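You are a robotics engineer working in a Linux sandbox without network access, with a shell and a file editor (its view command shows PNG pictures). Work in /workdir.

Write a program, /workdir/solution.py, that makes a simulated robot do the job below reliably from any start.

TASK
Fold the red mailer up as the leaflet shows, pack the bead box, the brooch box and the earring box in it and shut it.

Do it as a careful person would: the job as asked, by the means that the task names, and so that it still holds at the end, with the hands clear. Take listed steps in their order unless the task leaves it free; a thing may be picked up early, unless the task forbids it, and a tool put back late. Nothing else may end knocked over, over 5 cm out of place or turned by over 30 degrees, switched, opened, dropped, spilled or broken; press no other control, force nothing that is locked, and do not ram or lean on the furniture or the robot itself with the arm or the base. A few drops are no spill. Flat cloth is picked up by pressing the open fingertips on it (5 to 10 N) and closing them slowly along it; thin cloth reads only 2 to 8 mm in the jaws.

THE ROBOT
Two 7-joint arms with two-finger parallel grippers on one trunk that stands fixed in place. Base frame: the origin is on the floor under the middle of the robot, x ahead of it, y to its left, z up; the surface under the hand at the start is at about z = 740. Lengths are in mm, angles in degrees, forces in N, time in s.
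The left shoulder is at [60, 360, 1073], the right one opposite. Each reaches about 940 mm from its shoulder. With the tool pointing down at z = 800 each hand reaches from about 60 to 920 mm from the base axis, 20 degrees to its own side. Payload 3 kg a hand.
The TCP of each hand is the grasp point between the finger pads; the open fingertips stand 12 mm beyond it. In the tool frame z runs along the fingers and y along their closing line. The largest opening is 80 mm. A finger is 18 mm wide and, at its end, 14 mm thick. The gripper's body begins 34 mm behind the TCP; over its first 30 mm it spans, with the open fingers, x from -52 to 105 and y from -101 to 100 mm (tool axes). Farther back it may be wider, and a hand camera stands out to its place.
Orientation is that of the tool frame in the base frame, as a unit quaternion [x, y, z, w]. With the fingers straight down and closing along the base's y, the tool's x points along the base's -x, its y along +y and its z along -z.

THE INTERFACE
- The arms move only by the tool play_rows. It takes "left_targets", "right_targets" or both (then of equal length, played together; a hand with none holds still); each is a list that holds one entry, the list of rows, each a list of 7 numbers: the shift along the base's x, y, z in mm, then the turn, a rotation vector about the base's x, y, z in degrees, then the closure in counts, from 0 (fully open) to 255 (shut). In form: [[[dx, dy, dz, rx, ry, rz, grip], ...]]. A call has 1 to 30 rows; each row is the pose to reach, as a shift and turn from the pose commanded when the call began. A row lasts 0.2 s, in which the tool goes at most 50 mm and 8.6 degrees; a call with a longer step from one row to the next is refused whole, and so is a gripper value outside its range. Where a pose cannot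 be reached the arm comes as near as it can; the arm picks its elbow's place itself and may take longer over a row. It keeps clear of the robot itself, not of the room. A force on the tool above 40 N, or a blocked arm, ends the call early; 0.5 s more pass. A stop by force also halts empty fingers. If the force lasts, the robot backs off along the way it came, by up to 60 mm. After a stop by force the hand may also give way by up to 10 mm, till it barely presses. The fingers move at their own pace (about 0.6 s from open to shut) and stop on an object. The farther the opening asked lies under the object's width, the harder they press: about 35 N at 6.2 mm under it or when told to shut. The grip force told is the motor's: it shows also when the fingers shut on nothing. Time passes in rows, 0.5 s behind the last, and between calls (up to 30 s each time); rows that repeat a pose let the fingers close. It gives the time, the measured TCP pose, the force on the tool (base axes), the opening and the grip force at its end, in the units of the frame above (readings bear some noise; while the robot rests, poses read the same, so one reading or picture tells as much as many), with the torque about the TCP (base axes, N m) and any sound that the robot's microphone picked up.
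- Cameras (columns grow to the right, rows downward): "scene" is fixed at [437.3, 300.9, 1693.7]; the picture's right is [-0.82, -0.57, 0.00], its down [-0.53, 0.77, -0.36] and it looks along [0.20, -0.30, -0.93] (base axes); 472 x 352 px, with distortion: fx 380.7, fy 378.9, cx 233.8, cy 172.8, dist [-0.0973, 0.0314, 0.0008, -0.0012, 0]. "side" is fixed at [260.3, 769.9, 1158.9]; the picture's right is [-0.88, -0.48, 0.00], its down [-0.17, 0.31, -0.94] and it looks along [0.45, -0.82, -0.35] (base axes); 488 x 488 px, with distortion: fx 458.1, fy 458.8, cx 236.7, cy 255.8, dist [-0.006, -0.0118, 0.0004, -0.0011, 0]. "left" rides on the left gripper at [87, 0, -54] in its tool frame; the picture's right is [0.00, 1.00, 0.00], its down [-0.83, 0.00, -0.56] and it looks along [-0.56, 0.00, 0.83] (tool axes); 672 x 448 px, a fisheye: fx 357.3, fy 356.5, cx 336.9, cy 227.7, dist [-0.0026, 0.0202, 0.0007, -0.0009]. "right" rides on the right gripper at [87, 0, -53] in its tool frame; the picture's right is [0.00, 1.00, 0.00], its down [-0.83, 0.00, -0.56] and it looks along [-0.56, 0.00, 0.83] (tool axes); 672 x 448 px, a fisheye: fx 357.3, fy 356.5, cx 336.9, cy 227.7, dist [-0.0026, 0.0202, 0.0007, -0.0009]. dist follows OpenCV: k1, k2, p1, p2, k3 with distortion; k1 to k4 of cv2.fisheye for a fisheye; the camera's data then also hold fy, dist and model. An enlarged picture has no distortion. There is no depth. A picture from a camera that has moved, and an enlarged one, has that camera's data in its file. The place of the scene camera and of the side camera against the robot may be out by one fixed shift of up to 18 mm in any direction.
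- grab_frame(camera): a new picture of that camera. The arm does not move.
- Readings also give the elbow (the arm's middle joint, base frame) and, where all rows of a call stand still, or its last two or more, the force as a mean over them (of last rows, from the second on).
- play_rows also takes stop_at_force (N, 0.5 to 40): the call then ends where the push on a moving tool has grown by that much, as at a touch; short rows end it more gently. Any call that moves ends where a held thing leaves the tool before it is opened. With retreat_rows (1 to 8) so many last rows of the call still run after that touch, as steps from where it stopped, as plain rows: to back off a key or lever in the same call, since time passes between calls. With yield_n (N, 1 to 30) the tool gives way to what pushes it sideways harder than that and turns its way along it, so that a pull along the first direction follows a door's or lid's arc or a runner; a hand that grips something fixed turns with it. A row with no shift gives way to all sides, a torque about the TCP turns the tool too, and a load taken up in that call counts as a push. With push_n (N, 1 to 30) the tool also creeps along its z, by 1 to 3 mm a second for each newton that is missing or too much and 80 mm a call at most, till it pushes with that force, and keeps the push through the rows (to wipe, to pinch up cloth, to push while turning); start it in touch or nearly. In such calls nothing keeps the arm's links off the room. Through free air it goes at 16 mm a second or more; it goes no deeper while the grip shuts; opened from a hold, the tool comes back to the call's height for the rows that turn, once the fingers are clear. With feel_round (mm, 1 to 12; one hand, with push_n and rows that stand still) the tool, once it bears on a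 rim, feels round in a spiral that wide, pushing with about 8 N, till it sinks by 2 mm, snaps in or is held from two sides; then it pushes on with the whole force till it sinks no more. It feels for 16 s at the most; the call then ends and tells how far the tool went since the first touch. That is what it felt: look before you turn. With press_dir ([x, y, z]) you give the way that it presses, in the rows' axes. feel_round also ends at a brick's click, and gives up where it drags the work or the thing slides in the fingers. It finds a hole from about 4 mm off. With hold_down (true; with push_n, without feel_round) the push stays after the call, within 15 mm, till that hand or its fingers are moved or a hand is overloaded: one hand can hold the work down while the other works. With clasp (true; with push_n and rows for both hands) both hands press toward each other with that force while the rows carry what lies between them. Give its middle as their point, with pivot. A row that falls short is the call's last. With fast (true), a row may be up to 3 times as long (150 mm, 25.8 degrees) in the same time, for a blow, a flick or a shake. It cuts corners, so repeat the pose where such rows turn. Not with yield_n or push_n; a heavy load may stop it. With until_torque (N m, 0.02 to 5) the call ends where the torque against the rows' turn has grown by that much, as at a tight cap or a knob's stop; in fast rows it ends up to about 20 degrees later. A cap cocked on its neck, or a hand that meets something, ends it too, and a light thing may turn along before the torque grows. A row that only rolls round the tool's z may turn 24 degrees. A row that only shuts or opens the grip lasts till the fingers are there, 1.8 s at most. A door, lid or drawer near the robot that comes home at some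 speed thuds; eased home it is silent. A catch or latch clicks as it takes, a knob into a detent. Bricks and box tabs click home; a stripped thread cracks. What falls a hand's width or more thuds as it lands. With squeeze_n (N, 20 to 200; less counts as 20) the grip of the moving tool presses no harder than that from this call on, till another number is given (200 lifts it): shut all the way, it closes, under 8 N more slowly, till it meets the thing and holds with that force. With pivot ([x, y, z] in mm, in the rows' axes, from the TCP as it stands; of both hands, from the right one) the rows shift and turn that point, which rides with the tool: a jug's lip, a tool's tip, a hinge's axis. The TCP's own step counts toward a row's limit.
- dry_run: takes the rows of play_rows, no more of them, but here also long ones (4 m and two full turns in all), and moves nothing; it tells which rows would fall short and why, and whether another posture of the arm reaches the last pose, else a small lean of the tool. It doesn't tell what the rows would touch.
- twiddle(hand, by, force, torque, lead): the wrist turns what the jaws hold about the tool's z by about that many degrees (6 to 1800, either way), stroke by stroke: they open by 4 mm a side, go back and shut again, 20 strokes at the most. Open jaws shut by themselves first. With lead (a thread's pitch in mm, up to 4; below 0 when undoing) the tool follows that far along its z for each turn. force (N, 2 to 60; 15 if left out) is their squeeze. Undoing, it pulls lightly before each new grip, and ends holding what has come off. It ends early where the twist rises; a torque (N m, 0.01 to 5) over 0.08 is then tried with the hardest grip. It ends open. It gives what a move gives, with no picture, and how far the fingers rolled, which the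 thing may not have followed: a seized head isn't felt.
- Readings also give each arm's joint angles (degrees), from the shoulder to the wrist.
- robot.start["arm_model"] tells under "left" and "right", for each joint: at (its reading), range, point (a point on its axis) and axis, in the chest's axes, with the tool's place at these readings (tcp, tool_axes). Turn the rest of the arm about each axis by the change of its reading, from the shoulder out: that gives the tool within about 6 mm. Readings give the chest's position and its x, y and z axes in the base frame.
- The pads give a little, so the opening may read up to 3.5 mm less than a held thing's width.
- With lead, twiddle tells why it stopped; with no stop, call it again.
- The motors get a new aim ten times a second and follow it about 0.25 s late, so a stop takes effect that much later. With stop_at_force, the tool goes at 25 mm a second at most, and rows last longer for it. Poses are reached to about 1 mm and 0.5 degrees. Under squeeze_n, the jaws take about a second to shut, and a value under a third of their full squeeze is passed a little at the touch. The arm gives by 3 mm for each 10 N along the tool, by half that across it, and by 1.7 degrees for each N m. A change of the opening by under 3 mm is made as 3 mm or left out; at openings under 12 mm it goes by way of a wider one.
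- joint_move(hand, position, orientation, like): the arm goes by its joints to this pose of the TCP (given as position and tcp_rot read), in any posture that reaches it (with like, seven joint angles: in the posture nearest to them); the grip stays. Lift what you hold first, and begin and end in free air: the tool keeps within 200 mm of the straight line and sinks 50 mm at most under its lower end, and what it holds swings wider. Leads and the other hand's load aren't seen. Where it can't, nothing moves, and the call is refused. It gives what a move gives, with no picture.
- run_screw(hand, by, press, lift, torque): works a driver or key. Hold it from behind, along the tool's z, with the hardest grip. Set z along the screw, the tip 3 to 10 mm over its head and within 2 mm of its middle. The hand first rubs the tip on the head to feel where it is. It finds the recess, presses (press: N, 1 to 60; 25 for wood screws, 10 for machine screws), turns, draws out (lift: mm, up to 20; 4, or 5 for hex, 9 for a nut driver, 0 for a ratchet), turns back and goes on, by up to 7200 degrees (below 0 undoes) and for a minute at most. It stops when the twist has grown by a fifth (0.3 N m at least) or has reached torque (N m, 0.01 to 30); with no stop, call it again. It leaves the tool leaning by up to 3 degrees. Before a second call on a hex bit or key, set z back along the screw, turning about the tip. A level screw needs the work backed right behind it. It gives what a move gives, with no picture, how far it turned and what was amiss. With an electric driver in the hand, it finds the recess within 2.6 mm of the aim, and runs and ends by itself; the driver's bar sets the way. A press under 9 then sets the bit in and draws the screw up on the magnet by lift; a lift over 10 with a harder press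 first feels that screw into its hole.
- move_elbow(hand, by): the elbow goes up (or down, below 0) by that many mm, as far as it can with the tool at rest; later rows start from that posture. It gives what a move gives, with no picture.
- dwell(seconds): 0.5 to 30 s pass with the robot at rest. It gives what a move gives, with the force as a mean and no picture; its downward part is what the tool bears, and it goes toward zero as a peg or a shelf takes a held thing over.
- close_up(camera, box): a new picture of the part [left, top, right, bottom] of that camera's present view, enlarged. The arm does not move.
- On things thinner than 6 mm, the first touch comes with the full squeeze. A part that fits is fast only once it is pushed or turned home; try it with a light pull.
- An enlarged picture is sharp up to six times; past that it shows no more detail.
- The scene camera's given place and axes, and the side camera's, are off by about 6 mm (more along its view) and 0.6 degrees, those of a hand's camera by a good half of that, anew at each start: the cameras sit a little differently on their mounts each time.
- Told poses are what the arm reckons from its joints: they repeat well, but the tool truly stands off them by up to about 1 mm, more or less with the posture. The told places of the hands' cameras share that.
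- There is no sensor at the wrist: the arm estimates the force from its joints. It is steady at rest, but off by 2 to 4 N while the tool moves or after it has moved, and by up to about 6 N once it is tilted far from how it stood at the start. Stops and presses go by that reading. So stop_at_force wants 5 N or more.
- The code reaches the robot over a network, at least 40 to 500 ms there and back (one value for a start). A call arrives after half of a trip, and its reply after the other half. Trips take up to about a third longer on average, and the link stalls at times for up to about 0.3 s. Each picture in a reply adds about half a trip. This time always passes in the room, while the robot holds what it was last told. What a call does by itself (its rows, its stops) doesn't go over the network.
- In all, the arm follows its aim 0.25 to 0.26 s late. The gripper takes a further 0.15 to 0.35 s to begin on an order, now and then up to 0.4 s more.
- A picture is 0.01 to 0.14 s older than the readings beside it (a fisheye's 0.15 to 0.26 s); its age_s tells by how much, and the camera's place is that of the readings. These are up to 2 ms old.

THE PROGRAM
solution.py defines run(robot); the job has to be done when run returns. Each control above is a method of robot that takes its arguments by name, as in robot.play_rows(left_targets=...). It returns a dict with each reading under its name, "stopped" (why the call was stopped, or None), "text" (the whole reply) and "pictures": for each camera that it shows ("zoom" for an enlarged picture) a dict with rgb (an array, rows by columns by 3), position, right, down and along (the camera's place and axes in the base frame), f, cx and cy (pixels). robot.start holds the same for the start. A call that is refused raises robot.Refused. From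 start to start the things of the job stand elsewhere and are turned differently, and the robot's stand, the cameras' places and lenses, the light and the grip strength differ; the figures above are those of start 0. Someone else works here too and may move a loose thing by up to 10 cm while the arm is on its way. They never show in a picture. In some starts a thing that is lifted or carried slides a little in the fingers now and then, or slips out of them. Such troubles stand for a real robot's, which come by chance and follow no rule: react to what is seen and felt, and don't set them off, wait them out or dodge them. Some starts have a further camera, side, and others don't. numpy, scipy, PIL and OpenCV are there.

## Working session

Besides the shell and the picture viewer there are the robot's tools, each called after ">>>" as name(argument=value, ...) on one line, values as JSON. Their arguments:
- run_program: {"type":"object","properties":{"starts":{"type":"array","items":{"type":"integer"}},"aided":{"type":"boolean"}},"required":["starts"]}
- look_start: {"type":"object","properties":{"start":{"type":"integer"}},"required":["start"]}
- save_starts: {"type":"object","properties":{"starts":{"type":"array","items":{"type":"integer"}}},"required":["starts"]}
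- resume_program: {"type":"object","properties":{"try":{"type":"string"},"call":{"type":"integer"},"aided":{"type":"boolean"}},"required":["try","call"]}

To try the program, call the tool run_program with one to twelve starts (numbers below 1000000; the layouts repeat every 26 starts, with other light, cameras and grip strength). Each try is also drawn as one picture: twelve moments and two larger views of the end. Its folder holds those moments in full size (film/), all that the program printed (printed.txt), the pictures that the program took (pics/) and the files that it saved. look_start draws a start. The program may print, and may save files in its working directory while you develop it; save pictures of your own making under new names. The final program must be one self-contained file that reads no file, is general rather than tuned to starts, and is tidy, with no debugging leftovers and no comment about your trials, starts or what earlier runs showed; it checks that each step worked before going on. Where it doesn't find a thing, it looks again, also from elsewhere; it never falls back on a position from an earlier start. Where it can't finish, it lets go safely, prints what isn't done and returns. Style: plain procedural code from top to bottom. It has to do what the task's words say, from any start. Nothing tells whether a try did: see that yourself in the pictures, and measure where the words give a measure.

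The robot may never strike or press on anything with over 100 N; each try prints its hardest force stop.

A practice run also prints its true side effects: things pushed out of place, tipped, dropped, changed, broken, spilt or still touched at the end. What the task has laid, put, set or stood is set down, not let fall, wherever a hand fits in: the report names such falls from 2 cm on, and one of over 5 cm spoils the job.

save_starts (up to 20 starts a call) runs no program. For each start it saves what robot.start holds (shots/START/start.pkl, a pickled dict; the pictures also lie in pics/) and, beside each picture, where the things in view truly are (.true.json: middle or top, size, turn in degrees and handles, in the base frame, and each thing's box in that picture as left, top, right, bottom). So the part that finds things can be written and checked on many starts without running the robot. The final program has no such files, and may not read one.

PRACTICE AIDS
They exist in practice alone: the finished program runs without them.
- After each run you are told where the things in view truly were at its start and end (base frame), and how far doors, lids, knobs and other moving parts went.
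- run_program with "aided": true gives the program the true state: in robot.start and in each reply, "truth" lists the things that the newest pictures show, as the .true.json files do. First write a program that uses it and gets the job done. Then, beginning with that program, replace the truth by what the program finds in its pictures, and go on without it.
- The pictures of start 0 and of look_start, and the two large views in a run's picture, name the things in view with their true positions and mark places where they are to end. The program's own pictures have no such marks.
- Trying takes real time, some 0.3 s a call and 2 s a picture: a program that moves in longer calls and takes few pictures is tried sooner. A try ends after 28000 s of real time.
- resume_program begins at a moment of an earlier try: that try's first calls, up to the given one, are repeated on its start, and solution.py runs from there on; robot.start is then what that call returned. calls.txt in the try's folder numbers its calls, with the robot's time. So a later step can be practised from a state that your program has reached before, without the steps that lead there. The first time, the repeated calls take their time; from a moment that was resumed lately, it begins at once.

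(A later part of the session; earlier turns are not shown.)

View /workdir/v/q1.png

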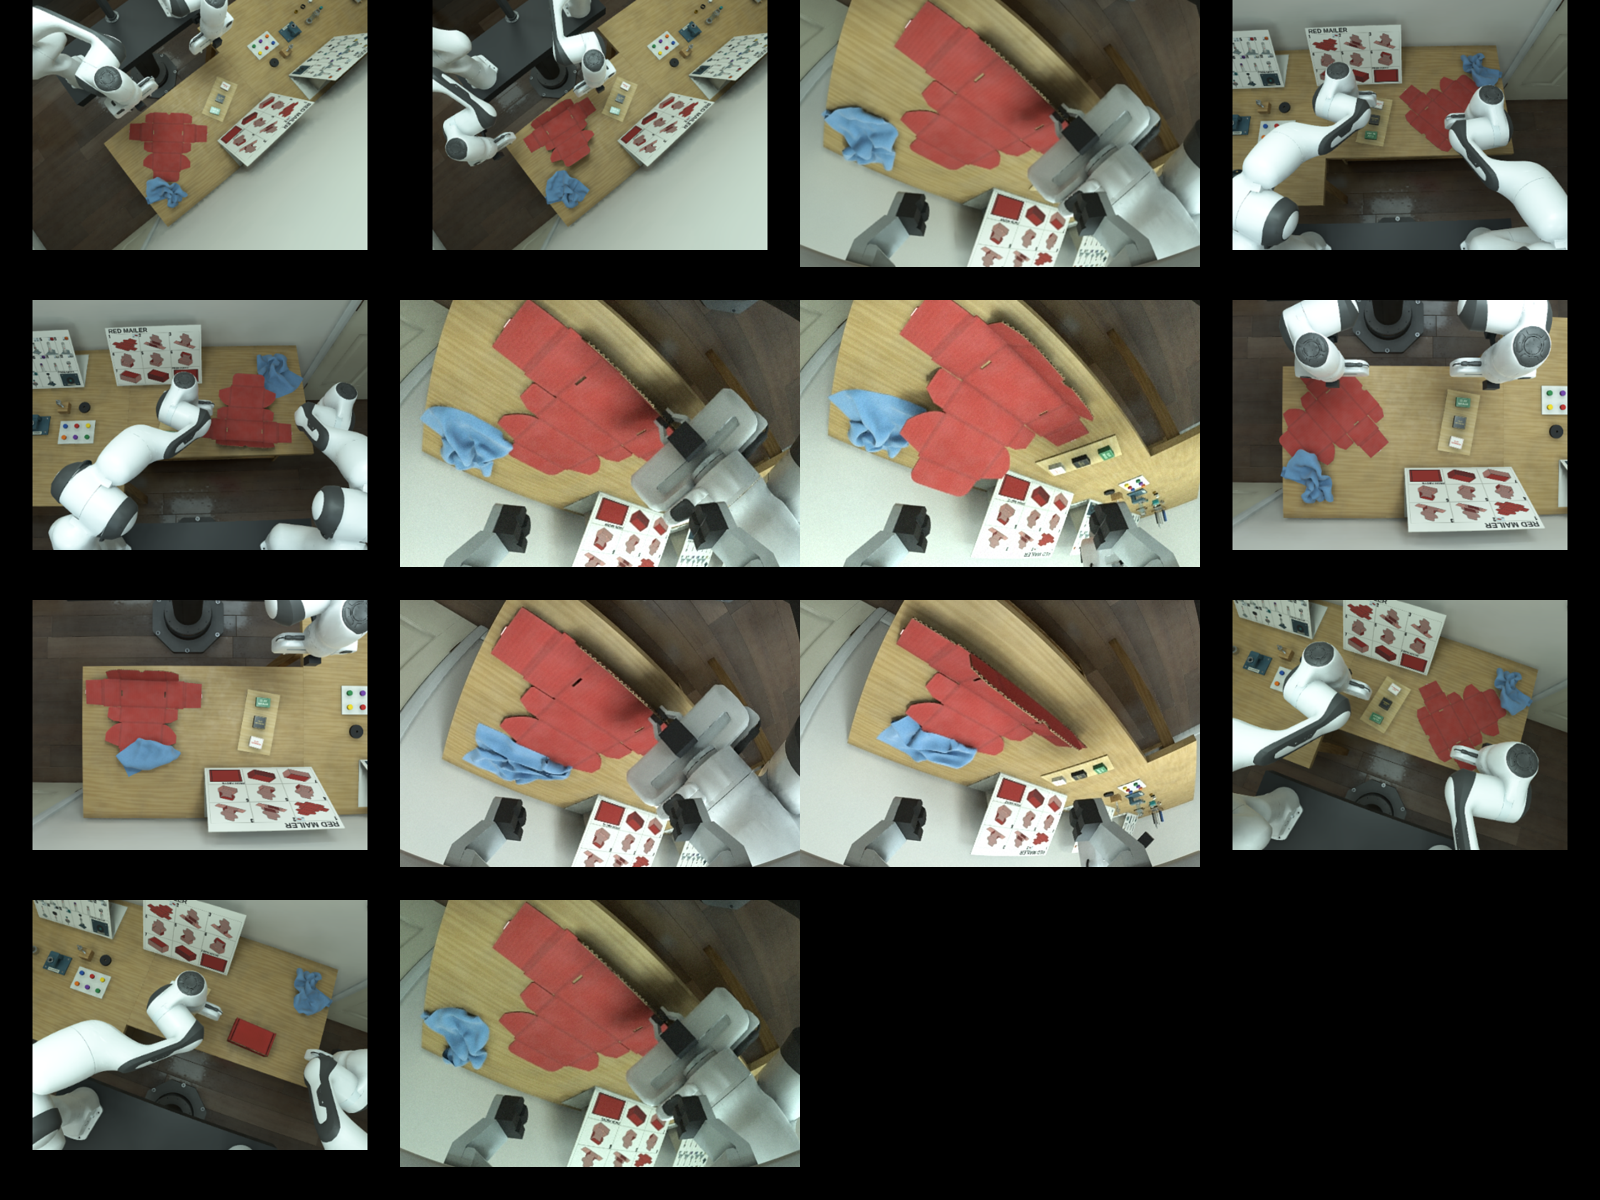

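```bash
cd /workdir; wc -l src/*.py; cat src/p4.py
```

```text
  426 src/p1.py
  175 src/p2.py
  203 src/p3.py
  765 src/p4.py
 1569 total


# ---------------------------------------------------------------- finding the blank

def survey():
    """Look over the table with both hands till the flat blank is found."""
    for x, y, lean in ((470, 0, 0), (520, -60, 10), (440, 60, -8)):
        axes = turn(V, -lean) @ DOWN
        views = [photograph(side, (vec(x, y - 30 - side * 200, 1070), axes, 80)) for side in NAME]
        place, quality = search_blank(views)
        if quality > 0.7:
            known.update(fit_mailer(views[1:], {**known, **place}, POSE_DOUBTS, (12, 6, 3))[0])
            return views
    raise Trouble('the flat mailer is not in sight')


def prying_side():
    """The hand that the blank's front edge is turned to."""
    return RIGHT if -55 < known['yaw'] < 90 else LEFT


def lifting_finger(v, h):
    """That hand upright and open, with the back of its leading finger at this place before the base."""
    return tips(vec(prying_side() * 35, v, h), -H, prying_side() * U, 80, V, 14)


def find_blank():
    """Find the blank, the table's height, the errors of both cameras and the way to the workplace."""
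    overviews, views = survey(), []
    first = prying_side()
    move(-first, (vec(*STAND_BY[-first]), DOWN, 80), rough=True)
    travel(first, lifting_finger(-55, 20))
    require(move(first, lifting_finger(-55, -25), step=2, touch=7), 'the table is not where it should be')
    height = measured(first)[0][2] - 12 - CARD
    lift_off(first, 100 * H)
    for side in (first, -first):
        views += [photograph(side, eye_pose(side, in_room(15 * V), heading, 325, tilt), 250)
                  for heading, tilt in CALIBRATION_VIEWS[side]]
        if side == first:
            move(side, (vec(*STAND_BY[side]), DOWN, 80), rough=True)
    mounts = {key: doubt for side in NAME for key, doubt in zip(mount_keys(side), (3, 3, 5, 0.4, 0.4, 0.4))}
    state = fit_mailer(overviews + views, {**known, 'z': height}, {**POSE_DOUBTS, **mounts}, (16, 8, 4))[0]
    shares = [mailer_edges(view, state, 4)[4].mean() for view in overviews + views]
    require(min(shares) > 0.6, 'the pictures of the blank do not agree')
    known.update(state)
    boxes.update(find_boxes(overviews[0]))
    map_table(overviews + views)
    known['workplace'] = choose_workplace()


# ---------------------------------------------------------------- the front and back walls

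def press_down(side, pose, give, load, unloaded):
    """Lower a hand from a pose that is just in touch till it bears that load; it gives so much for each N."""
    asked = 0
    for _ in range(7):
        asked += 0.9 * (load - (force(side)[2] - unloaded))
        move(side, shifted(pose, give * asked), step=2)
        if force(side)[2] - unloaded > load - 4:
            return
    raise Trouble('there is nothing to hold down')


def hold_flat(side, u, v, load, heading=0):
    """Hold the card down on the table with the open fingertips."""
    z, x = from_side(side, 53, heading)
    pose = tips(vec(u, v, CARD + 7 * cos(53)), z, x, 76)
    travel(side, shifted(pose, 30 * H))
    unloaded = force(side)[2]
    move(side, shifted(pose, 2 * H), step=10)
    press_down(side, pose, -0.15 * (H + z * z[2]), load, unloaded)


def on_wall(end, angle, r, u, behind=0):
    """The point r from the crease of the front wall (end -1) or the back wall (+1), and so far behind it."""
    return vec(u, end * (HALF_DEPTH + r * cos(angle) + behind * sin(angle)),
               CARD / 2 + r * sin(angle) - behind * cos(angle))


def front_grip(side, angle, u=60, lean=24, r=40, width=None):
    """The pose in which the hand of that side has the front wall, standing at that angle, in its jaws."""
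    down = V * cos(angle) - H * sin(angle)
    return tips(on_wall(-1, angle, r, side * u), down * cos(lean) - side * U * sin(lean), side * U, width)


def pinch_front(side, angle, u=60, lean=24, high=150):
    width = min(80, 56 + 1.5 * max(0, abs(angle - known['front']) - 18))
    travel(side, front_grip(side, angle, u, lean, 85, width), high=high)
    move(side, front_grip(side, angle, u, lean), step=15)
    jaws(side, 0)
    require(1.2 < opening(side) < 6, 'the front wall is not in the jaws')
    known['front'] = angle


def pry_front_up(side):
    """Press a fingertip against the front wall's edge and take the edge up along its arc."""
    travel(side, lifting_finger(-124, 6))
    move(side, lifting_finger(-124, 0.3), lifting_finger(-119, 0.3), step=2)
    unloaded = force(side)[1]
    for edge in range(-117, -105):
        move(side, lifting_finger(edge, 0.3))
        if unloaded - force(side)[1] > 6:
            break
    arc = (2, 4, 7, 10, 15, 20, 27, 34, 41, 48, 55, 62, 68)
    move(side, *[lifting_finger(edge + WALL * (1 - cos(a)) + a / 60, 0.3 + 62 * sin(a)) for a in arc], step=7)
    wait(4)
    move(side, lifting_finger(-100, 52), lifting_finger(-125, 55), lifting_finger(-125, 100), step=20)
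    known['front'] = 38


def carry_to_workplace(side):
    """Draw the mailer over the table by its front wall, which this hand holds."""
    origin, axes = mailer_frame()
    position, tool = axes.T @ (aim[side][0] - origin), axes.T @ aim[side][1]
    route = [(vec(x, y, known['z']) + turn(H, yaw) @ position, turn(H, yaw) @ tool, None)
             for x, y, yaw in choose_route()]
    lifted = [shifted(pose, 12 * H) for pose in [aim[side]] + route]
    move(side, *lifted, route[-1], step=15, swing=4, loaded=True)
    known.update(zip(('x', 'y', 'yaw'), known['workplace']))


def raise_back():
    """Hold the lid down and swing the base up over the back wall's crease, by the front wall."""
    grip, held_at = aim[LEFT], known['front']

    def swung(base, front=None):
        front = np.interp(base, (0, 30, 84), (CARRY_ANGLE, 42, 22)) if front is None else front
        return pivoted(pivoted(grip, on_wall(-1, 0, 0, 0), -U, front - held_at), on_wall(1, 0, 0, 0), -U, base)

    hold_flat(RIGHT, 62, 152, 20)
    move(LEFT, *map(swung, (6, 12, 20, 30, 40, 50, 60, 72, 84)), step=12, swing=5, loaded=True)
    wait(7)
    move(LEFT, *map(swung, (70, 58, 48)), step=12, swing=5, loaded=True)
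    lift_off(RIGHT, vec(150, 0, 30))
    move(LEFT, *[shifted(swung(base), 3 * H) for base in (35, 22, 10, 0)], swung(0, 75), swung(0, 90),
         step=12, swing=5, loaded=True)
    wait(3)
    move(LEFT, swung(0, CARRY_ANGLE), step=12, swing=5)
    known.update(front=48, back=40)


def let_go(side, width):
    jaws(side, width)
    position, axes, _ = aim[side]
    move(side, (position - 25 * axes[:, 2] + 55 * H, axes, None))


def pin_cloth(side, spot):
    """Put the shut fingers lightly on the cloth, so that it stays behind when the blank is drawn from under it."""
    axes = turn(V, -28) @ DOWN
    pose = (spot - 12 * axes[:, 2], axes, 0)
    travel(side, shifted(pose, 55 * H))
    unloaded = force(side)[2]
    move(side, pose, step=4, touch=7)
    press_down(side, (*measured(side), None), -0.3 * H, 11, unloaded)


def fetch_mailer(side):
    """Get the front wall up with this hand, and take the mailer to the workplace by it."""
    require(side == prying_side(), 'the mailer is not turned as it should be')
    heading = np.clip(known['yaw'], -98, -65 if side == LEFT else -92) - known['yaw']
    hold_flat(-side, -side * 50, 62, 27, heading)
    look(side, slack=15)
    if known['front'] < 25:
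        pry_front_up(side)
    move(-side, shifted(aim[-side], 3 * H))
    pinch_front(side, CARRY_ANGLE, 35, 18, high=110)
    lift_off(-side, turn(H, -95 - known['yaw']) @ vec(-side * 130, 0, 120))
    spot = spot_on_cloth()
    if spot is None:
        move(-side, (vec(*STAND_BY[-side]), DOWN, None), rough=True)
        carry_to_workplace(side)
    else:
        pin_cloth(-side, spot)
        carry_to_workplace(side)
        lift_off(-side, 150 * H)


def start_folding():
    """Bring the mailer to the workplace, with its front wall in the left hand, and start the back wall's fold."""
    if known['back'] > 25:
        return
    if prying_side() == RIGHT:
        fetch_mailer(RIGHT)
        let_go(RIGHT, 80)
        look(RIGHT, 'front', slack=50)
    fetch_mailer(LEFT)
    look(RIGHT)
    raise_back()
    let_go(LEFT, 80)
    park(LEFT)
    look(RIGHT, 'back', 'front')
    require(known['back'] > 25, 'the back wall did not come up')


def bear_on_wall(load):
    """Press the over-folded wall down with the right hand and hold it, so that its crease sets."""
    pose, unloaded, lowered = aim[RIGHT], force(RIGHT)[2] - 3, 0
    for _ in range(5):
        lowered += np.clip(0.45 * (load - (force(RIGHT)[2] - unloaded)), 0, 5)
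        move(RIGHT, shifted(pose, -lowered * H), step=2)
        if force(RIGHT)[2] - unloaded > load - 2:
            break
    wait(8)


def overfold_back():
    """Push the back wall, with the lid on it, far past upright so that it springs back to about upright."""
    offset, axes = panel_poses(known)['tuck']
    _, v, h = in_mailer(offset + axes @ (272 * V))
    rest = np.degrees(np.arctan2(h, v - HALF_DEPTH)) + 3

    def at_edge(angle):
        return tips(on_wall(1, angle, 220 + 0.3 * (angle - rest), 15, CARD / 2) + vec(0, 9, -24), *from_top(10, -4), 0)

    def on_face(angle, r, lean):
        corner = vec(0, 6.5 * sin(angle - lean), -2 * cos(angle))
        return tips(on_wall(1, angle, r, 15, CARD / 2) + corner, *from_top(10, lean))

    travel(RIGHT, shifted(at_edge(rest), 18 * V), high=h + 42)
    pushes = ((85, 0), (100, 0), (115, 5), (128, 12), (139, 20))
    move(RIGHT, *map(at_edge, np.linspace(rest, max(rest, 72), 6)),
         *[on_face(angle, 200, lean) for angle, lean in pushes], step=14)
    move(RIGHT, *[on_face(angle, r, 22) for angle, r in ((137, 150), (134, 100), (132, 60), (134, 46), (139, 46))],
         step=12)
    bear_on_wall(15)
    way_back = ((134, 60, 22), (134, 150, 22), (130, 205, 12), (110, 205, 0), (90, 205, 0), (72, 205, 0), (72, 250, 0))
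    move(RIGHT, *[on_face(*place) for place in way_back], step=25)
    known['back'] = 84


def overfold_front():
    hand = from_top(12, -5)

    def at_edge(angle):
        return tips(on_wall(-1, angle, WALL, 30, CARD / 2) + vec(0, -9, -19), *hand)

    def on_face(angle, r):
        return tips(on_wall(-1, angle, r, 30, CARD / 2) + vec(0, -6.5 * sin(angle), -2 * cos(angle)), *hand)

    travel(RIGHT, tips(vec(30, -128, 18), *hand, 0), high=120)
    move(RIGHT, *map(at_edge, (48, 60, 72, 85)), *[on_face(angle, 44) for angle in (100, 112, 125, 138)], step=10)
    bear_on_wall(15)
    move(RIGHT, on_face(115, 50), on_face(80, 55), tips(vec(30, -100, 90), *hand), step=25)
    known['front'] = 83


def fold_ears(side):
    """Start each ear's fold near its foot, then push both far past square so that they stay turned in."""
    def one_ear(end, angle, clear=0):
        behind = CARD / 2 + clear
        point = vec(side * (85 + 45 * cos(angle) + behind * sin(angle)),
                    end * (52.5 - 45 * sin(angle) + behind * cos(angle)), 14)
        if end < 0:
            return tips(point, *from_side(side, 40), 0, V, 14)
        return tips(point, *from_side(side, 40), np.interp(angle, (0, 75), (70, 30)), V)

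    def between(u, width, h=30):
        return tips(vec(side * u, 0, h), *from_side(side, 24), width)

    def both_ears(angle, r, fingers):
        return between(85 + r * cos(angle) + 1.4 * sin(angle), 2 * (54 - r * sin(angle) + 1.4 * cos(angle)) - fingers)

    travel(side, shifted(one_ear(1, 0, 10), side * 50 * U), high=110)
    for end, angle in ((1, 72), (-1, 78)):
        move(side, shifted(one_ear(end, 0, 10), side * 50 * U), one_ear(end, 0, 10), step=30)
        move(side, *[one_ear(end, a) for a in np.linspace(0, angle, 6)], step=6)
        wait(2)
        move(side, one_ear(end, angle - 25, 2), one_ear(end, 25, 4), shifted(one_ear(end, 25, 4), side * 45 * U),
             step=15)
    move(side, between(155, 76), between(117, 76), step=15)
    move(side, *[both_ears(a, 40, 0) for a in (35, 45, 55, 65, 75, 90)],
         *[both_ears(a, 26, 28) for a in (105, 120, 135)], step=5)
    wait(8)
    move(side, both_ears(110, 26, 28), between(150, 20, 40), step=15)
    known.update({f'{NAME[side]} front ear': 79, f'{NAME[side]} back ear': 79, 'front': 74, 'back': 74})


def stand_ends_up(side):
    """With the other hand holding the far flap, stand the front and back walls up and turn these ears in."""
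    ears = f'{NAME[side]} front ear', f'{NAME[side]} back ear'
    hold_flat(-side, -side * 182, 0, 28)
    look(side, slack=15)
    if side == RIGHT:
        for wall, overfold in (('back', overfold_back), ('front', overfold_front)):
            if known[wall] < 68:
                overfold()
                look(RIGHT, wall)
                require(known[wall] > 68, f'the {wall} wall does not stay up')
    fold_ears(side)
    look(side, *ears)
    require(min(known[ear] for ear in ears) > 58, f'the {NAME[side]} ears do not stay in')
    park(side)
    lift_off(-side, 90 * H)


# ---------------------------------------------------------------- the side walls

def raise_flap(side):
    """The other hand heaves the mailer by its front wall; this one goes under the flap and folds it up."""
    def under(angle, r=105):
        point = vec(side * (HALF_WIDTH + r * cos(angle) + 5 * sin(angle)), -30,
                    CARD / 2 + r * sin(angle) - 7 * cos(angle))
        return tips(point, *from_side(side, np.interp(angle, (25, 45, 90), (32, 20, 25))))

    grip = aim[-side]
    travel(side, tips(vec(side * 262, -30, 45), *from_side(side, 32), 0))
    move(-side, shifted(pivoted(grip, 0 * H, -V, side * 11), 38 * H), step=15, swing=4, loaded=True)
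    move(side, under(27, 108), step=20)
    move(-side, grip, step=8, swing=3, loaded=True)
    move(side, *map(under, (35, 45, 60, 75, 85, 93)), step=14)
    wait(5)
    move(side, under(70), under(48, 115), under(42, 165), step=25)
    known[f'{NAME[side]} wall'] = 46


def nudge_back_wall(side):
    """Push the back wall upright once more, so that its ear lies low enough for the flap to roll over it."""
    def behind(angle, r=198):
        return tips(on_wall(1, angle, r, side * 45, CARD / 2) + 9 * V, *from_top(side * 25), 0)

    travel(side, behind(62, 205), high=260)
    move(side, behind(70), behind(80), behind(89), behind(80), behind(78, 245), step=14)
    move(side, tips(vec(side * 200, -14, 260), *from_top(side * 25)))


def straddle(side, h, width, u=90.6, lean=0):
    """The hand over the side wall, with the pad of its outer finger against the wall's outside."""
    return tips(vec(side * u, -14, h), *from_top(side * lean), width, side * U)


def roll_flap(side):
    """Push the flap upright and roll it over the ears, till it hangs down inside between the jaws."""
    def pushing(u, h, width):
        return tips(vec(side * u, -14, h), *from_top(side * 45), width, -side * U, 14)

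    top, inner = f'{NAME[side]} wall top', f'{NAME[side]} inner wall'
    if known[top] < 20:
        poses = [pushing(200, 70, 0), pushing(165, 75, 0), pushing(130, 92, 10), pushing(105, 100, 30),
< truncated lines 346-438 >
...]), 400) for x, y in ((640, 170), (760, 90), (520, 260), (520, 40), (680, 320))]
    for target, distance in places:
        boxes.update(find_boxes(photograph(LEFT, eye_pose(LEFT, target, heading_to(target) / 2, distance, 25))))
        if name in boxes:
            return True
    return False


def box_grip(box, by_ends=False):
    """A pose with the jaws across the box's width or length; if possible upright, within reach and clear of things."""
    centre, (length, width) = box_frame(box)[0], BOX_SIZE[box['name']]
    others = [box_frame(other)[0] for other in boxes.values() if other['name'] != box['name']]
    choices = []
    for quarter in range(0, 4, 1 if by_ends or length == width else 2):
        roll = ROLL_MIDDLE[LEFT] + wrapped(box['yaw'] + 90 * quarter - ROLL_MIDDLE[LEFT])
        size = length if quarter % 2 else width
        for pitch in (0, 10, -10, 20, 30, 36):
            axes = turn(H, roll) @ turn(V, pitch) @ DOWN
            position = centre - 9 * axes[:, 2]
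            fingers = centre + np.outer((-1, 1), axes[:, 1]) * (size / 2 + 16)
            body = in_mailer(position + vec((0, 101, -50), (0, -101, -50), (100, 0, -50)) @ axes.T)
            cost = abs(pitch) + 0.08 * abs(roll) + 50 * (abs(roll - ROLL_MIDDLE[LEFT]) > 155)
            cost += 3 * max(0, 30 - spare_reach(LEFT, position, axes[:, 2]))
            cost += sum(3 * max(0, 42 - np.linalg.norm(fingers - other, axis=1).min()) for other in others)
            cost += 100 * np.any((np.abs(body[:, 0]) < 150) & (np.abs(body[:, 1]) < 95))
            choices.append((cost, position, axes, size + 16))
    return min(choices, key=lambda choice: choice[0])[1:]


def pick_up_box(name, by_ends=False):
    """Take a box with the left hand. Gives the box's corners in the tool's frame."""
    for _ in range(3):
        position, axes, _ = box_grip(boxes[name], by_ends)
        seen = find_boxes(photograph(LEFT, (position - 60 * axes[:, 2], axes, 80), high=130))
        require(name in seen, f'the {name} is no longer where it was')
        shift = np.linalg.norm(box_frame(seen[name])[0] - box_frame(boxes[name])[0])
        boxes.update(seen)
        if shift < 12:
            break
    _, axes, width = grip = box_grip(boxes[name], by_ends)
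    move(LEFT, shifted(grip, 22 * H))
    move(LEFT, shifted(grip, -14 * H), step=3, touch=7)
    position = measured(LEFT)[0]
    require(position[2] < grip[0][2] + 2, f'the fingers landed on something beside the {name}')
    centre = vec(*box_frame(boxes[name])[0][:2], position[2] + 12 * axes[2, 2] - 7 * abs(axes[2, 0]) + BOX_HEIGHT / 2)
    position = position + 4 * H
    move(LEFT, (position, axes, None))
    jaws(LEFT, 0)
    require(abs(opening(LEFT) + 17 - width) < 4, f'the {name} is not in the jaws')
    half = vec(*BOX_SIZE[name], BOX_HEIGHT) / 2
    level = np.column_stack([np.cross(axes[:, 1], H), axes[:, 1], H])
    corners = np.array([half * (x, y, z) for x in (-1, 1) for y in (-1, 1) for z in (-1, 1)]) @ level.T
    return (corners + centre - position) @ axes


def bring_box_nearer(name):
    """Take a box that lies awkwardly, and stand it on a free spot of the table where it is easy to reach."""
    pick_up_box(name, by_ends=True)
    room = np.minimum(known['to things'], known['to edge'])
    cost = np.hypot(MAP_X - 620, MAP_Y - known['y'] - 320) + 10 * np.maximum(75 - room, 0)
    spot = {'x': MAP_X.flat[cost.argmin()], 'y': MAP_Y.flat[cost.argmin()]}
    position, axes, _ = aim[LEFT]
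    goal = (position + box_frame({**boxes[name], **spot})[0] - box_frame(boxes[name])[0], axes, None)
    travel(LEFT, shifted(goal, 10 * H), high=70, step=20, loaded=True)
    move(LEFT, shifted(goal, -12 * H), step=3, touch=7, loaded=True)
    boxes[name].update(spot)
    jaws(LEFT, 76)


def set_box_in(name, corners):
    """Set the held box down in its place in the row. The hand leans at the ends to clear the side walls."""
    end, width = BOX_PLACE[name], BOX_SIZE[name][1]
    hand = from_top(-14 * end)
    around_tips = (corners - 12 * H) @ tool_axes(*hand).T
    u = end * (62.5 - width / 2) if end else -sum(BOX_PLACE[other] * BOX_SIZE[other][1] for other in BOX_SIZE) / 2
    v = -4
    lowest = max(CARD + 0.5 - around_tips[:, 2].min(), 12 if end else 21.5)
    crossing = RIM + 14 - around_tips[:, 2].min()
    move(LEFT, shifted(aim[LEFT], 20 * H), step=15, loaded=True)
    travel(LEFT, tips(vec(-245, -20, crossing), *hand), tips(vec(u - 4 * end, v, crossing), *hand),
           high=crossing + 12, step=30, loaded=True)
    move(LEFT, tips(vec(u - 3 * end, v, lowest + 24), *hand), step=12, loaded=True)
    goal = tips(vec(u, v, lowest), *hand)
    move(LEFT, goal, step=4, touch=8, loaded=True)
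    require(opening(LEFT) > width - 6, f'the {name} has left the jaws')
    require(measured(LEFT)[0][2] < goal[0][2] + 10, f'something is in the way of the {name}')
    jaws(LEFT, width + 6)
    move(LEFT, tips(vec(u - 3 * end, v, 45), *hand), tips(vec(u - 5 * end, v, 100), *hand), step=15)


def area_inside():
    """How much of the mailer's floor is covered with things, as the left hand sees it from above."""
    view = photograph(LEFT, tips(vec(-20, -15, 165), *from_top(-10), 80), high=170)
    park(LEFT)
    foreign, seen = from_above(view, 'foreign', CARD + BOX_HEIGHT)
    u, v, _ = np.moveaxis(in_mailer(np.dstack([MAP_X, MAP_Y, MAP_X])), -1, 0)
    covered = cv2.morphologyEx(np.uint8((foreign > 0) & seen), cv2.MORPH_CLOSE, np.ones((3, 3)))
    return covered[(np.abs(u) < 78) & (np.abs(v) < 46)].sum() * CELL ** 2


def put_box_back(grip):
    """Set a box that is still in the jaws down where it was taken from."""
    if 30 < opening(LEFT) < 58 and latest['left_grasp_force'] > 5:
        travel(LEFT, shifted(grip, 20 * H), high=170, step=25)
        move(LEFT, shifted(grip, -3 * H), step=3, touch=7)


def pack_box(name):
    if search_box(name):
        position, axes, _ = box_grip(boxes[name])
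        if spare_reach(LEFT, position, axes[:, 2]) < 22 or -axes[2, 2] < cos(15):
            bring_box_nearer(name)
        corners = pick_up_box(name)
        grip = aim[LEFT]
        try:
            set_box_in(name, corners)
        except Trouble:
            put_box_back(grip)
            raise
        del boxes[name]
    area = area_inside()
    require(area - known['packed area'] > 0.5 * np.prod(BOX_SIZE[name]), f'the {name} is not seen in the mailer')
    known['packed area'] = area


# ---------------------------------------------------------------- the lid

def with_lid(pose):
    """A pose that is meant for an upright lid, moved with the lid as it really stands."""
    pose = pivoted(pose, vec(0, HALF_DEPTH, HINGE), U, known['back'] + known['lid'] - 90)
    return shifted(pose, WALL * cos(known['back']) * V)


def on_tuck(lid, tuck, r, outside=0):
    """The point r along the tuck and so far outside it, with the lid and the tuck at these angles."""
    return vec(0, HALF_DEPTH - LID * sin(lid) - r * sin(lid + tuck) + outside * cos(lid + tuck),
               HINGE + LID * cos(lid) + r * cos(lid + tuck) + outside * sin(lid + tuck))


def crease_tuck():
    """Bend the tuck forward. It must keep some spring, to bear on the front wall when the lid is shut."""
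    def grip(angle, back=0, width=None):
        point = on_tuck(0, angle, 31 + back * cos(55)) - U * (46 + back * sin(55))
        return with_lid(tips(point, (V * sin(angle) - H * cos(angle)) * cos(55) + U * sin(55),
                             H * cos(angle) - V * sin(angle), width))

    start = known['tuck']
    travel(LEFT, grip(start, 55, 64), high=240)
    move(LEFT, grip(start), step=15)
    jaws(LEFT, 0)
    require(1.2 < opening(LEFT) < 6, 'the tuck is not in the jaws')
    move(LEFT, *map(grip, np.linspace(start, 80, 9)), step=8, swing=5)
    wait(4)
    move(LEFT, *map(grip, (70, 60, 50, 44)), step=8, swing=5)
    jaws(LEFT, 30)
    move(LEFT, grip(44, 60))
    known['tuck'] = 44


def fold_wing(side):
    """Push a wing of the lid square, then squeeze it nearly flat on the lid so that it stays turned in."""
    hand = from_side(side, 6)

    def pushing(angle, clear=0):
        behind = CARD / 2 + clear
        point = vec(side * (77 + 46 * cos(angle) + behind * sin(angle)),
                    HALF_DEPTH - 46 * sin(angle) + behind * cos(angle), 116)
        return with_lid(tips(point, *hand, 0, -V, 14))

    def around(u, before, behind):
        return with_lid(tips(vec(side * u, HALF_DEPTH + (behind - before) / 2, 116), *hand, before + behind))

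    travel(side, shifted(pushing(0, 14), side * 45 * U), high=130)
    move(side, pushing(0, 14), step=20)
    move(side, *map(pushing, (0, 10, 20, 32, 45)), step=6)
    move(side, *map(pushing, (60, 75, 90)), step=1.6)
    squeeze = [(78.5, 34, 24)] * 3 + [(70, 34, 20), (64, 34, 8), (55, 32, 3), (48, 24, 1.4)] + [(45, 11.6, 1.4)] * 2
    move(side, *[around(*place) for place in squeeze], step=5)
    wait(8)
    move(side, around(48, 24, 4), around(55, 34, 8), around(85, 34, 8), around(150, 34, 8), step=12)
    known[f'{NAME[side]} wing'] = 97


def prepare_lid():
    """While the right hand holds the front wall, the left one creases the tuck and the left wing."""
    if known['tuck'] > 30 and known['left wing'] > 86:
        return
    look(LEFT)
    park(LEFT)
    pinch_front(RIGHT, 90)
    look(LEFT)
    if known['tuck'] < 30:
        crease_tuck()
    if known['left wing'] < 86:
        fold_wing(LEFT)
    look(LEFT, 'tuck', 'left wing')
    require(known['tuck'] > 30, 'the tuck does not stay bent')
    require(known['left wing'] > 86, 'the left wing does not stay in')
    park(LEFT)
    jaws(RIGHT, 30)
    move(RIGHT, front_grip(RIGHT, 90, r=74), shifted(front_grip(RIGHT, 90, r=74), vec(30, -70, 10)))
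    park(RIGHT)


def hold_left_wall():
    pose = tips(vec(-82, 0, RIM + 9), *from_side(LEFT, 8), 56)
    travel(LEFT, shifted(pose, vec(-53, 0, 6)), high=130)
    move(LEFT, shifted(pose, 4 * H), step=12)
    press_down(LEFT, pose, -0.27 * H, 28, force(LEFT)[2])


def span(front_pad, tilt, width):
    """The right hand from above with its jaws along v, tilted toward the front, and its front pad at that point."""
    across = V * cos(tilt) + H * sin(tilt)
    return tips(front_pad + across * width / 2, V * sin(tilt) - H * cos(tilt), U, width)


def lead_tuck_in():
    """Span the tuck and the lid with the jaws, turn with them, and lead the tuck in behind the front wall."""
    hinge, slant = vec(0, HALF_DEPTH, HINGE), known['back'] + known['lid'] - 90

    def leading(lid, tuck, r, tilt, gap):
        lid, tilt = max(lid, slant), min(30, tilt + max(0, slant - lid))
        point = on_tuck(lid, tuck, r, CARD / 2)
        width = (CARD / 2 + gap - (point - hinge) @ (V * cos(lid) + H * sin(lid))) / cos(lid - tilt)
        return span(point, tilt, min(width, 76))

    def easing(lid, r, low, width):
        point = hinge + r * (H * cos(lid) - V * sin(lid)) + CARD / 2 * (V * cos(lid) + H * sin(lid))
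        tilt = np.degrees(np.arcsin((point[2] - low) / width))
        return span(point - width * (V * cos(tilt) + H * sin(tilt)), tilt, width)

    travel(RIGHT, leading(0, 21, 62, 0, 42), high=240)
    for place in ((0, 34, 40, 0, 41), (0, 64, 37, -6, 30), (0, 90, 36, -16, 27), (0, 107, 36.5, -27, 20),
                  (5, 112, 35, -33, 8), (15, 114, 35, -25, 1), (30, 114, 35, -10, 0), (45, 114, 35, 5, 0),
                  (55, 114, 35, 15, 0), (63, 113, 35, 23, 0)):
        move(RIGHT, leading(*place), step=7)
    for place in ((67, 53, 72, 60), (75, 55, 70, 62), (83, 58, 68, 62)):
        move(RIGHT, easing(*place), step=5)
    lift_off(LEFT, vec(-80, 0, 2))


def press_lid_home():
    move(RIGHT, span(vec(0, -66, 67), 0, 62), span(vec(0, -66, 65), 0, 62), step=3)
    wait(4)
    move(RIGHT, span(vec(0, -66, 72), 0, 62), step=3)
    move(RIGHT, span(vec(0, -66, 150), 0, 62))
    known.update({'lid': 90, 'tuck': 89})


def shut_mailer():
    """While the left hand holds the left wall, the right one creases the right wing and shuts the lid."""
    if known['lid'] < 20:
        prepare_lid()
    if known['lid'] < 70:
        hold_left_wall()
        look(RIGHT, 'lid', slack=12)
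        if known['right wing'] < 86:
            fold_wing(RIGHT)
            look(RIGHT, 'right wing')
            require(known['right wing'] > 86, 'the right wing does not stay in')
        lead_tuck_in()
    else:
        travel(RIGHT, span(vec(0, -66, 105), 0, 62))
    press_lid_home()
    park(LEFT)
    look(RIGHT, 'lid')
    park(RIGHT)
    require(known['lid'] > 86, 'the lid does not stay shut')


# ---------------------------------------------------------------- the job

def recover():
    """After a trouble: let go, see how the mailer stands now, and bring it back if it has left the workplace."""
    back_off()
    if 'workplace' not in known:
        return
    look_afresh()
    strayed = np.abs(vec(known['x'], known['y'], known['yaw']) - known['workplace']) > (22, 25, 6)
    if strayed.any() and known['back'] > 25 and known['right wing'] < 30:
        side = RIGHT if known['left wing'] > 30 else prying_side()
        pinch_front(side, max(CARRY_ANGLE, known['front']), *((60, 24) if known['back'] > 60 else (35, 18)))
        carry_to_workplace(side)
        let_go(side, 40)
        park(side)
        look(-side, 'front')
        park(-side)


def achieve(step, *arguments):
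    """Do a step, up to four times. Tells whether it worked."""
    for attempt in range(4):
        try:
            if attempt:
                recover()
            step(*arguments)
            return True
        except (Trouble, robot.Refused) as trouble:
            print(f'Trouble: {trouble}.')
    return False


def begin(given_robot):
    global robot
    robot = given_robot
    latest.update(robot.start, **{'busy hand': LEFT})
    aim.update({side: (*measured(side), opening(side)) for side in NAME})
    boxes.clear()
    known.clear()
    known.update(dict.fromkeys(CREASES + mount_keys(LEFT) + mount_keys(RIGHT) + ['x', 'y', 'packed area'], 0.0))
    known.update(yaw=-90.0, z=TABLE)


def run(given_robot):
    begin(given_robot)
    steps = [('finding the mailer', find_blank),
             ('starting the front and back walls', start_folding),
             ('the front and back walls and the right ears', stand_ends_up, RIGHT),
             ('the left ears', stand_ends_up, LEFT),
             ('the right wall', build_side_wall, RIGHT),
             ('the left wall', build_side_wall, LEFT),
             *[(f'packing the {name}', pack_box, name) for name in BOX_PLACE],
             ('shutting the lid', shut_mailer)]
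    while steps and achieve(*steps[0][1:]):
        steps.pop(0)
    if steps:
        try:
            back_off()
        except (Trouble, robot.Refused) as trouble:
            print(f'Trouble while letting go: {trouble}.')
        print('Not done: ' + '; '.join(step[0] for step in steps) + '.')
    else:
        print('The mailer is folded, packed and shut.')
```

```bash
cd /workdir; cat src/p3.py; cat dev/ed.py; cat dev/go.sh; cat dev/mk.py
```

```text
# ---------------------------------------------------------------- moving

def measured(side):
    return vec(*latest[f'{NAME[side]}_position']), Rotation.from_quat(latest[f'{NAME[side]}_tcp_rot']).as_matrix()


def opening(side):
    return latest[f'{NAME[side]}_grip_width']


def force(side):
    """The force on that hand, in the mailer's axes."""
    return vec(*latest[f'{NAME[side]}_ft_force']) @ mailer_frame()[1]


def wait(seconds):
    latest.update(robot.dwell(seconds=seconds))


def require(condition, complaint):
    if not condition:
        raise Trouble(complaint)


def lean_and_roll(side, axes):
    """An orientation as a lean (a rotation vector) after a roll about the vertical that this wrist can make."""
    across = np.cross(-H, axes[:, 2])
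    lean = across / (np.linalg.norm(across) + 1e-9) * np.degrees(np.arccos(np.clip(-axes[2, 2], -1, 1)))
    x = turn(lean, -1) @ axes[:, 0]
    return lean, ROLL_MIDDLE[side] + wrapped(np.degrees(np.arctan2(-x[1], -x[0])) - ROLL_MIDDLE[side])


def rows_through(side, poses, step, swing):
    """Poses at most a step and a swing apart that lead from the hand's aim through the given ones."""
    rows = [aim[side]]
    for position, axes, width in poses:
        start = np.hstack([rows[-1][0], *lean_and_roll(side, rows[-1][1]), rows[-1][2]])
        change = np.hstack([position, *lean_and_roll(side, axes), start[7] if width is None else width]) - start
        length = max(np.linalg.norm(change[:3]) / step, (np.linalg.norm(change[3:6]) + abs(change[6])) / swing)
        count = max(1, int(np.ceil(length - 1e-6)))
        for row in start + change * np.arange(1, count + 1)[:, None] / count:
            rows.append((row[:3], turn(row[3:6], 1) @ turn(H, row[6]) @ DOWN, row[7]))
    return rows[1:]


def as_targets(side, rows):
    position, axes, _ = aim[side]
    targets = [[*(row[0] - position), *Rotation.from_matrix(row[1] @ axes.T).as_rotvec(degrees=True),
                round(255 * (1 - np.clip(row[2], 0, 80) / 80))] for row in rows]
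    return {f'{NAME[side]}_targets': [np.array(targets).tolist()]}


def move(side, *poses, step=44, swing=8.4, touch=None, firm=False, loaded=False, rough=False):
    """Take a hand through the poses. With touch it stops at that force; the result tells whether it did.

    A firm move may end at the robot's own force limit. A loaded hand must keep what it holds. A rough move
    may fall short of a pose that is out of reach."""
    rows, hitches = rows_through(side, poses, step, swing), 0
    latest['busy hand'] = side
    while rows:
        batch, rows = rows[:30], rows[30:]
        latest.update(robot.play_rows(**as_targets(side, batch), **({'stop_at_force': touch} if touch else {})))
        aim[side] = batch[-1]
        sounds.extend(re.findall(r'click', latest['text']))
        if not latest['stopped'] and 'out of reach' not in latest['text']:
            continue
        number = re.search(r'row (\d+)', latest['text'])
        last = min(int(number[1]), len(batch)) - 1 if number else 0
        aim[side] = (*measured(side), batch[last][2])
        hitches += 1
        if not latest['stopped']:
            near = np.linalg.norm(aim[side][0] - batch[last][0]) < 15
            require(rough or near and hitches < 5, 'a pose is out of reach')
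            rest = (batch[last + 1:] + rows)[2 * rough * hitches:] or (batch[last + 1:] + rows)[-1:]
            rows = rows_through(side, rest, step, swing) if hitches < 5 else []
        elif 'left the tool' in latest['text']:
            require(not loaded and hitches < 5, 'the hand lost what it held')
            rows = rows_through(side, batch[last:] + rows, step, swing)
        else:
            require(touch or firm, f'the {NAME[side]} hand met something')
            return True
    return False


def jaws(side, width):
    move(side, (*aim[side][:2], width))


def shifted(pose, offset):
    """A pose moved by an offset that is given in the mailer's axes."""
    return (pose[0] + mailer_frame()[1] @ offset, *pose[1:])


def pivoted(pose, point, axis, angle):
    """A pose turned about a line that is given in the mailer's frame."""
    centre, fold = in_room(point), turn(mailer_frame()[1] @ axis, angle)
    return centre + fold @ (pose[0] - centre), fold @ pose[1], pose[2]


def travel(side, goal, *further, high=150, **options):
    """Rise to that height over the table at least, cross over, come down on the goal and go on from there."""
    def raised(pose):
        return (vec(*pose[0][:2], max(pose[0][2], known['z'] + high)), *pose[1:])

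    move(side, raised(aim[side]), raised(goal), goal, *further, **options)


def tips(point, z, x, width=None, finger=None, face=0):
    """The pose that brings the middle between the fingertips to a point; all in the mailer's frame.

    With finger, a direction, the finger on that side comes there instead, face mm out from its pad."""
    axes, offset = tool_axes(z, x), vec(0, 0, 12)
    if finger is not None:
        offset[1] = np.sign(axes[:, 1] @ finger) * (width / 2 + face)
    return in_room(point - axes @ offset), mailer_frame()[1] @ axes, width


def from_side(side, pitch, heading=0):
    """The tool's z and x for a hand that comes from that side, pitched down, with its camera on top."""
    inward = turn(H, heading) @ (-side * U)
    return inward * cos(pitch) - H * sin(pitch), inward * sin(pitch) + H * cos(pitch)


def from_top(toward_u=0, toward_v=0):
    """The tool's z and x for a hand that comes from above and leans so, with its camera to the front."""
    return -vec(np.tan(np.radians(toward_u)), np.tan(np.radians(toward_v)), 1), -V


def park(side, high=200):
    travel(side, tips(vec(side * 260, -20, 200), *from_top()), high=high, rough=True)
    aim[side] = (*measured(side), aim[side][2])


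def lift_off(side, offset):
    """Take the load off a hand that presses down, and move it away by that offset."""
    pose = (*measured(side), None)
    move(side, shifted(pose, 4 * H), step=3)
    move(side, shifted(pose, offset))


def back_off():
    """Let go with the busy hand and then with the holding one; draw each back the way it points, and up."""
    for side in (latest['busy hand'], -latest['busy hand']):
        position, axes = measured(side)
        if position[2] < known['z'] + 240:
            move(side, (position + 2 * H, axes, None), step=4, rough=True)
            jaws(side, min(80, max(opening(side) + 8, 30)))
            move(side, (position - 60 * axes[:, 2] + 8 * H, axes, None), step=12, rough=True)
        travel(side, (vec(*STAND_BY[side]), DOWN, None), high=260, rough=True)


# ---------------------------------------------------------------- looking

def eye_pose(side, target, heading, distance, tilt):
    """A pose from which the hand's camera sees the target along that heading, tilted from the vertical."""
    for tilt in range(tilt, 66, 5):
        axes = turn(H, heading) @ turn(V, 24 - tilt) @ DOWN
        position = target - distance * turn(H, heading) @ vec(sin(tilt), 0, -cos(tilt)) - axes @ CAMERA_MOUNT
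        if spare_reach(side, position, axes[:, 2]) > 15:
            break
    return position, axes, 80


def photograph(side, pose, high=150):
    travel(side, pose, pose, pose, high=high, rough=True)
    aim[side] = (*measured(side), 80)
    return make_view(side, robot.grab_frame(camera=NAME[side])['pictures'][NAME[side]], aim[-side])


def view_mailer(side):
    """Photograph the mailer from that side's front corner; the higher it stands, the flatter the view."""
    risen = np.clip(known['back'] / 75, 0, 1)
    target = in_room(vec(side * 30, 15 * risen, 10 + 55 * risen))
    return photograph(side, eye_pose(side, target, side * 42, 355, int(40 + 12 * risen)), high=200 + 60 * risen)


def look(side, *creases, slack=30):
    """See with one hand where the mailer stands, and at what angles these creases are."""
    before = mailer_frame()[0]
    state, share = read_mailer([view_mailer(side)], creases)
    require(share > 0.6, 'the mailer does not look as it should')
    known.update(state)
    require(np.linalg.norm(mailer_frame()[0] - before) < slack, 'the mailer has moved')


def look_afresh():
    """See with both hands where the mailer stands, taking none of its angles for granted."""
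    creases = ['front', 'back', 'lid', 'tuck']
    for name in NAME.values():
        ears = [f'{name} front ear', f'{name} back ear'] if known[f'{name} wall'] < 30 else []
        creases += [f'{name} wall', f'{name} wing', *ears]
    for _ in range(2):
        views, before = [], mailer_frame()[0]
        for side in NAME:
            views.append(view_mailer(side))
            move(side, (vec(*STAND_BY[side]), DOWN, None), rough=True)
        state, share = read_mailer(views, creases)
        require(share > 0.5, 'the mailer is not in sight')
        known.update(state)
        if np.linalg.norm(mailer_frame()[0] - before) < 40:
            break
def edit(f,*pairs):
    f=f'/workdir/src/{f}.py'; s=open(f).read()
    for a,b in zip(pairs[::2],pairs[1::2]):
        assert s.count(a)==1,(s.count(a),a[:80]); s=s.replace(a,b)
    open(f,'w').write(s)
def func(f,name,new):
    import re
    f=f'/workdir/src/{f}.py'; s=open(f).read(); m=re.search(rf'^def {name}\(.*?(?=^\n\n\S|\Z)',s,re.S|re.M); assert m,name
    s=s[:m.start()]+new.strip('\n')+'\n'+s[m.end():] if new.strip() else s[:m.start()]+s[m.end()+2:]
    open(f,'w').write(s)
cd /workdir/dev; python mk.py "$@" watch=pry_front_up,carry_to_workplace,raise_back,overfold_back,overfold_front,fold_ears,raise_flap,nudge_back_wall,roll_flap,set_box_in,crease_tuck,fold_wing,lead_tuck_in,press_lid_home; grep -c . ../solution.py; date
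"""mk.py [w1] [until=N] [from=runs/xxx/ckNN_CCC.txt] [watch=a,b] | final"""
import sys,glob,time
a=dict((x.split('=')+[''])[:2] for x in sys.argv[1:]); s=''.join(open(f).read() for f in sorted(glob.glob('/workdir/src/p*.py')))
if 'final' not in a:
    s+=f"\nRESUME={open(a['from']).read()!r}\n" if 'from' in a else "\nRESUME=''\n"
    s+=f"BUILT={time.time()}\nLATEST={a.get('latest',1e9)}\n"
    s+=f"UNTIL={a.get('until',99)}\nWATCH={[w for w in a.get('watch','').split(',') if w]}\n"+open('/workdir/dev/w0.py').read()
    for k in a:
        if k[0]=='w' and k[1:].isdigit(): s+=open(f'/workdir/dev/{k}.py').read()
open('/workdir/solution.py','w').write(s); compile(s,'s','exec')
```

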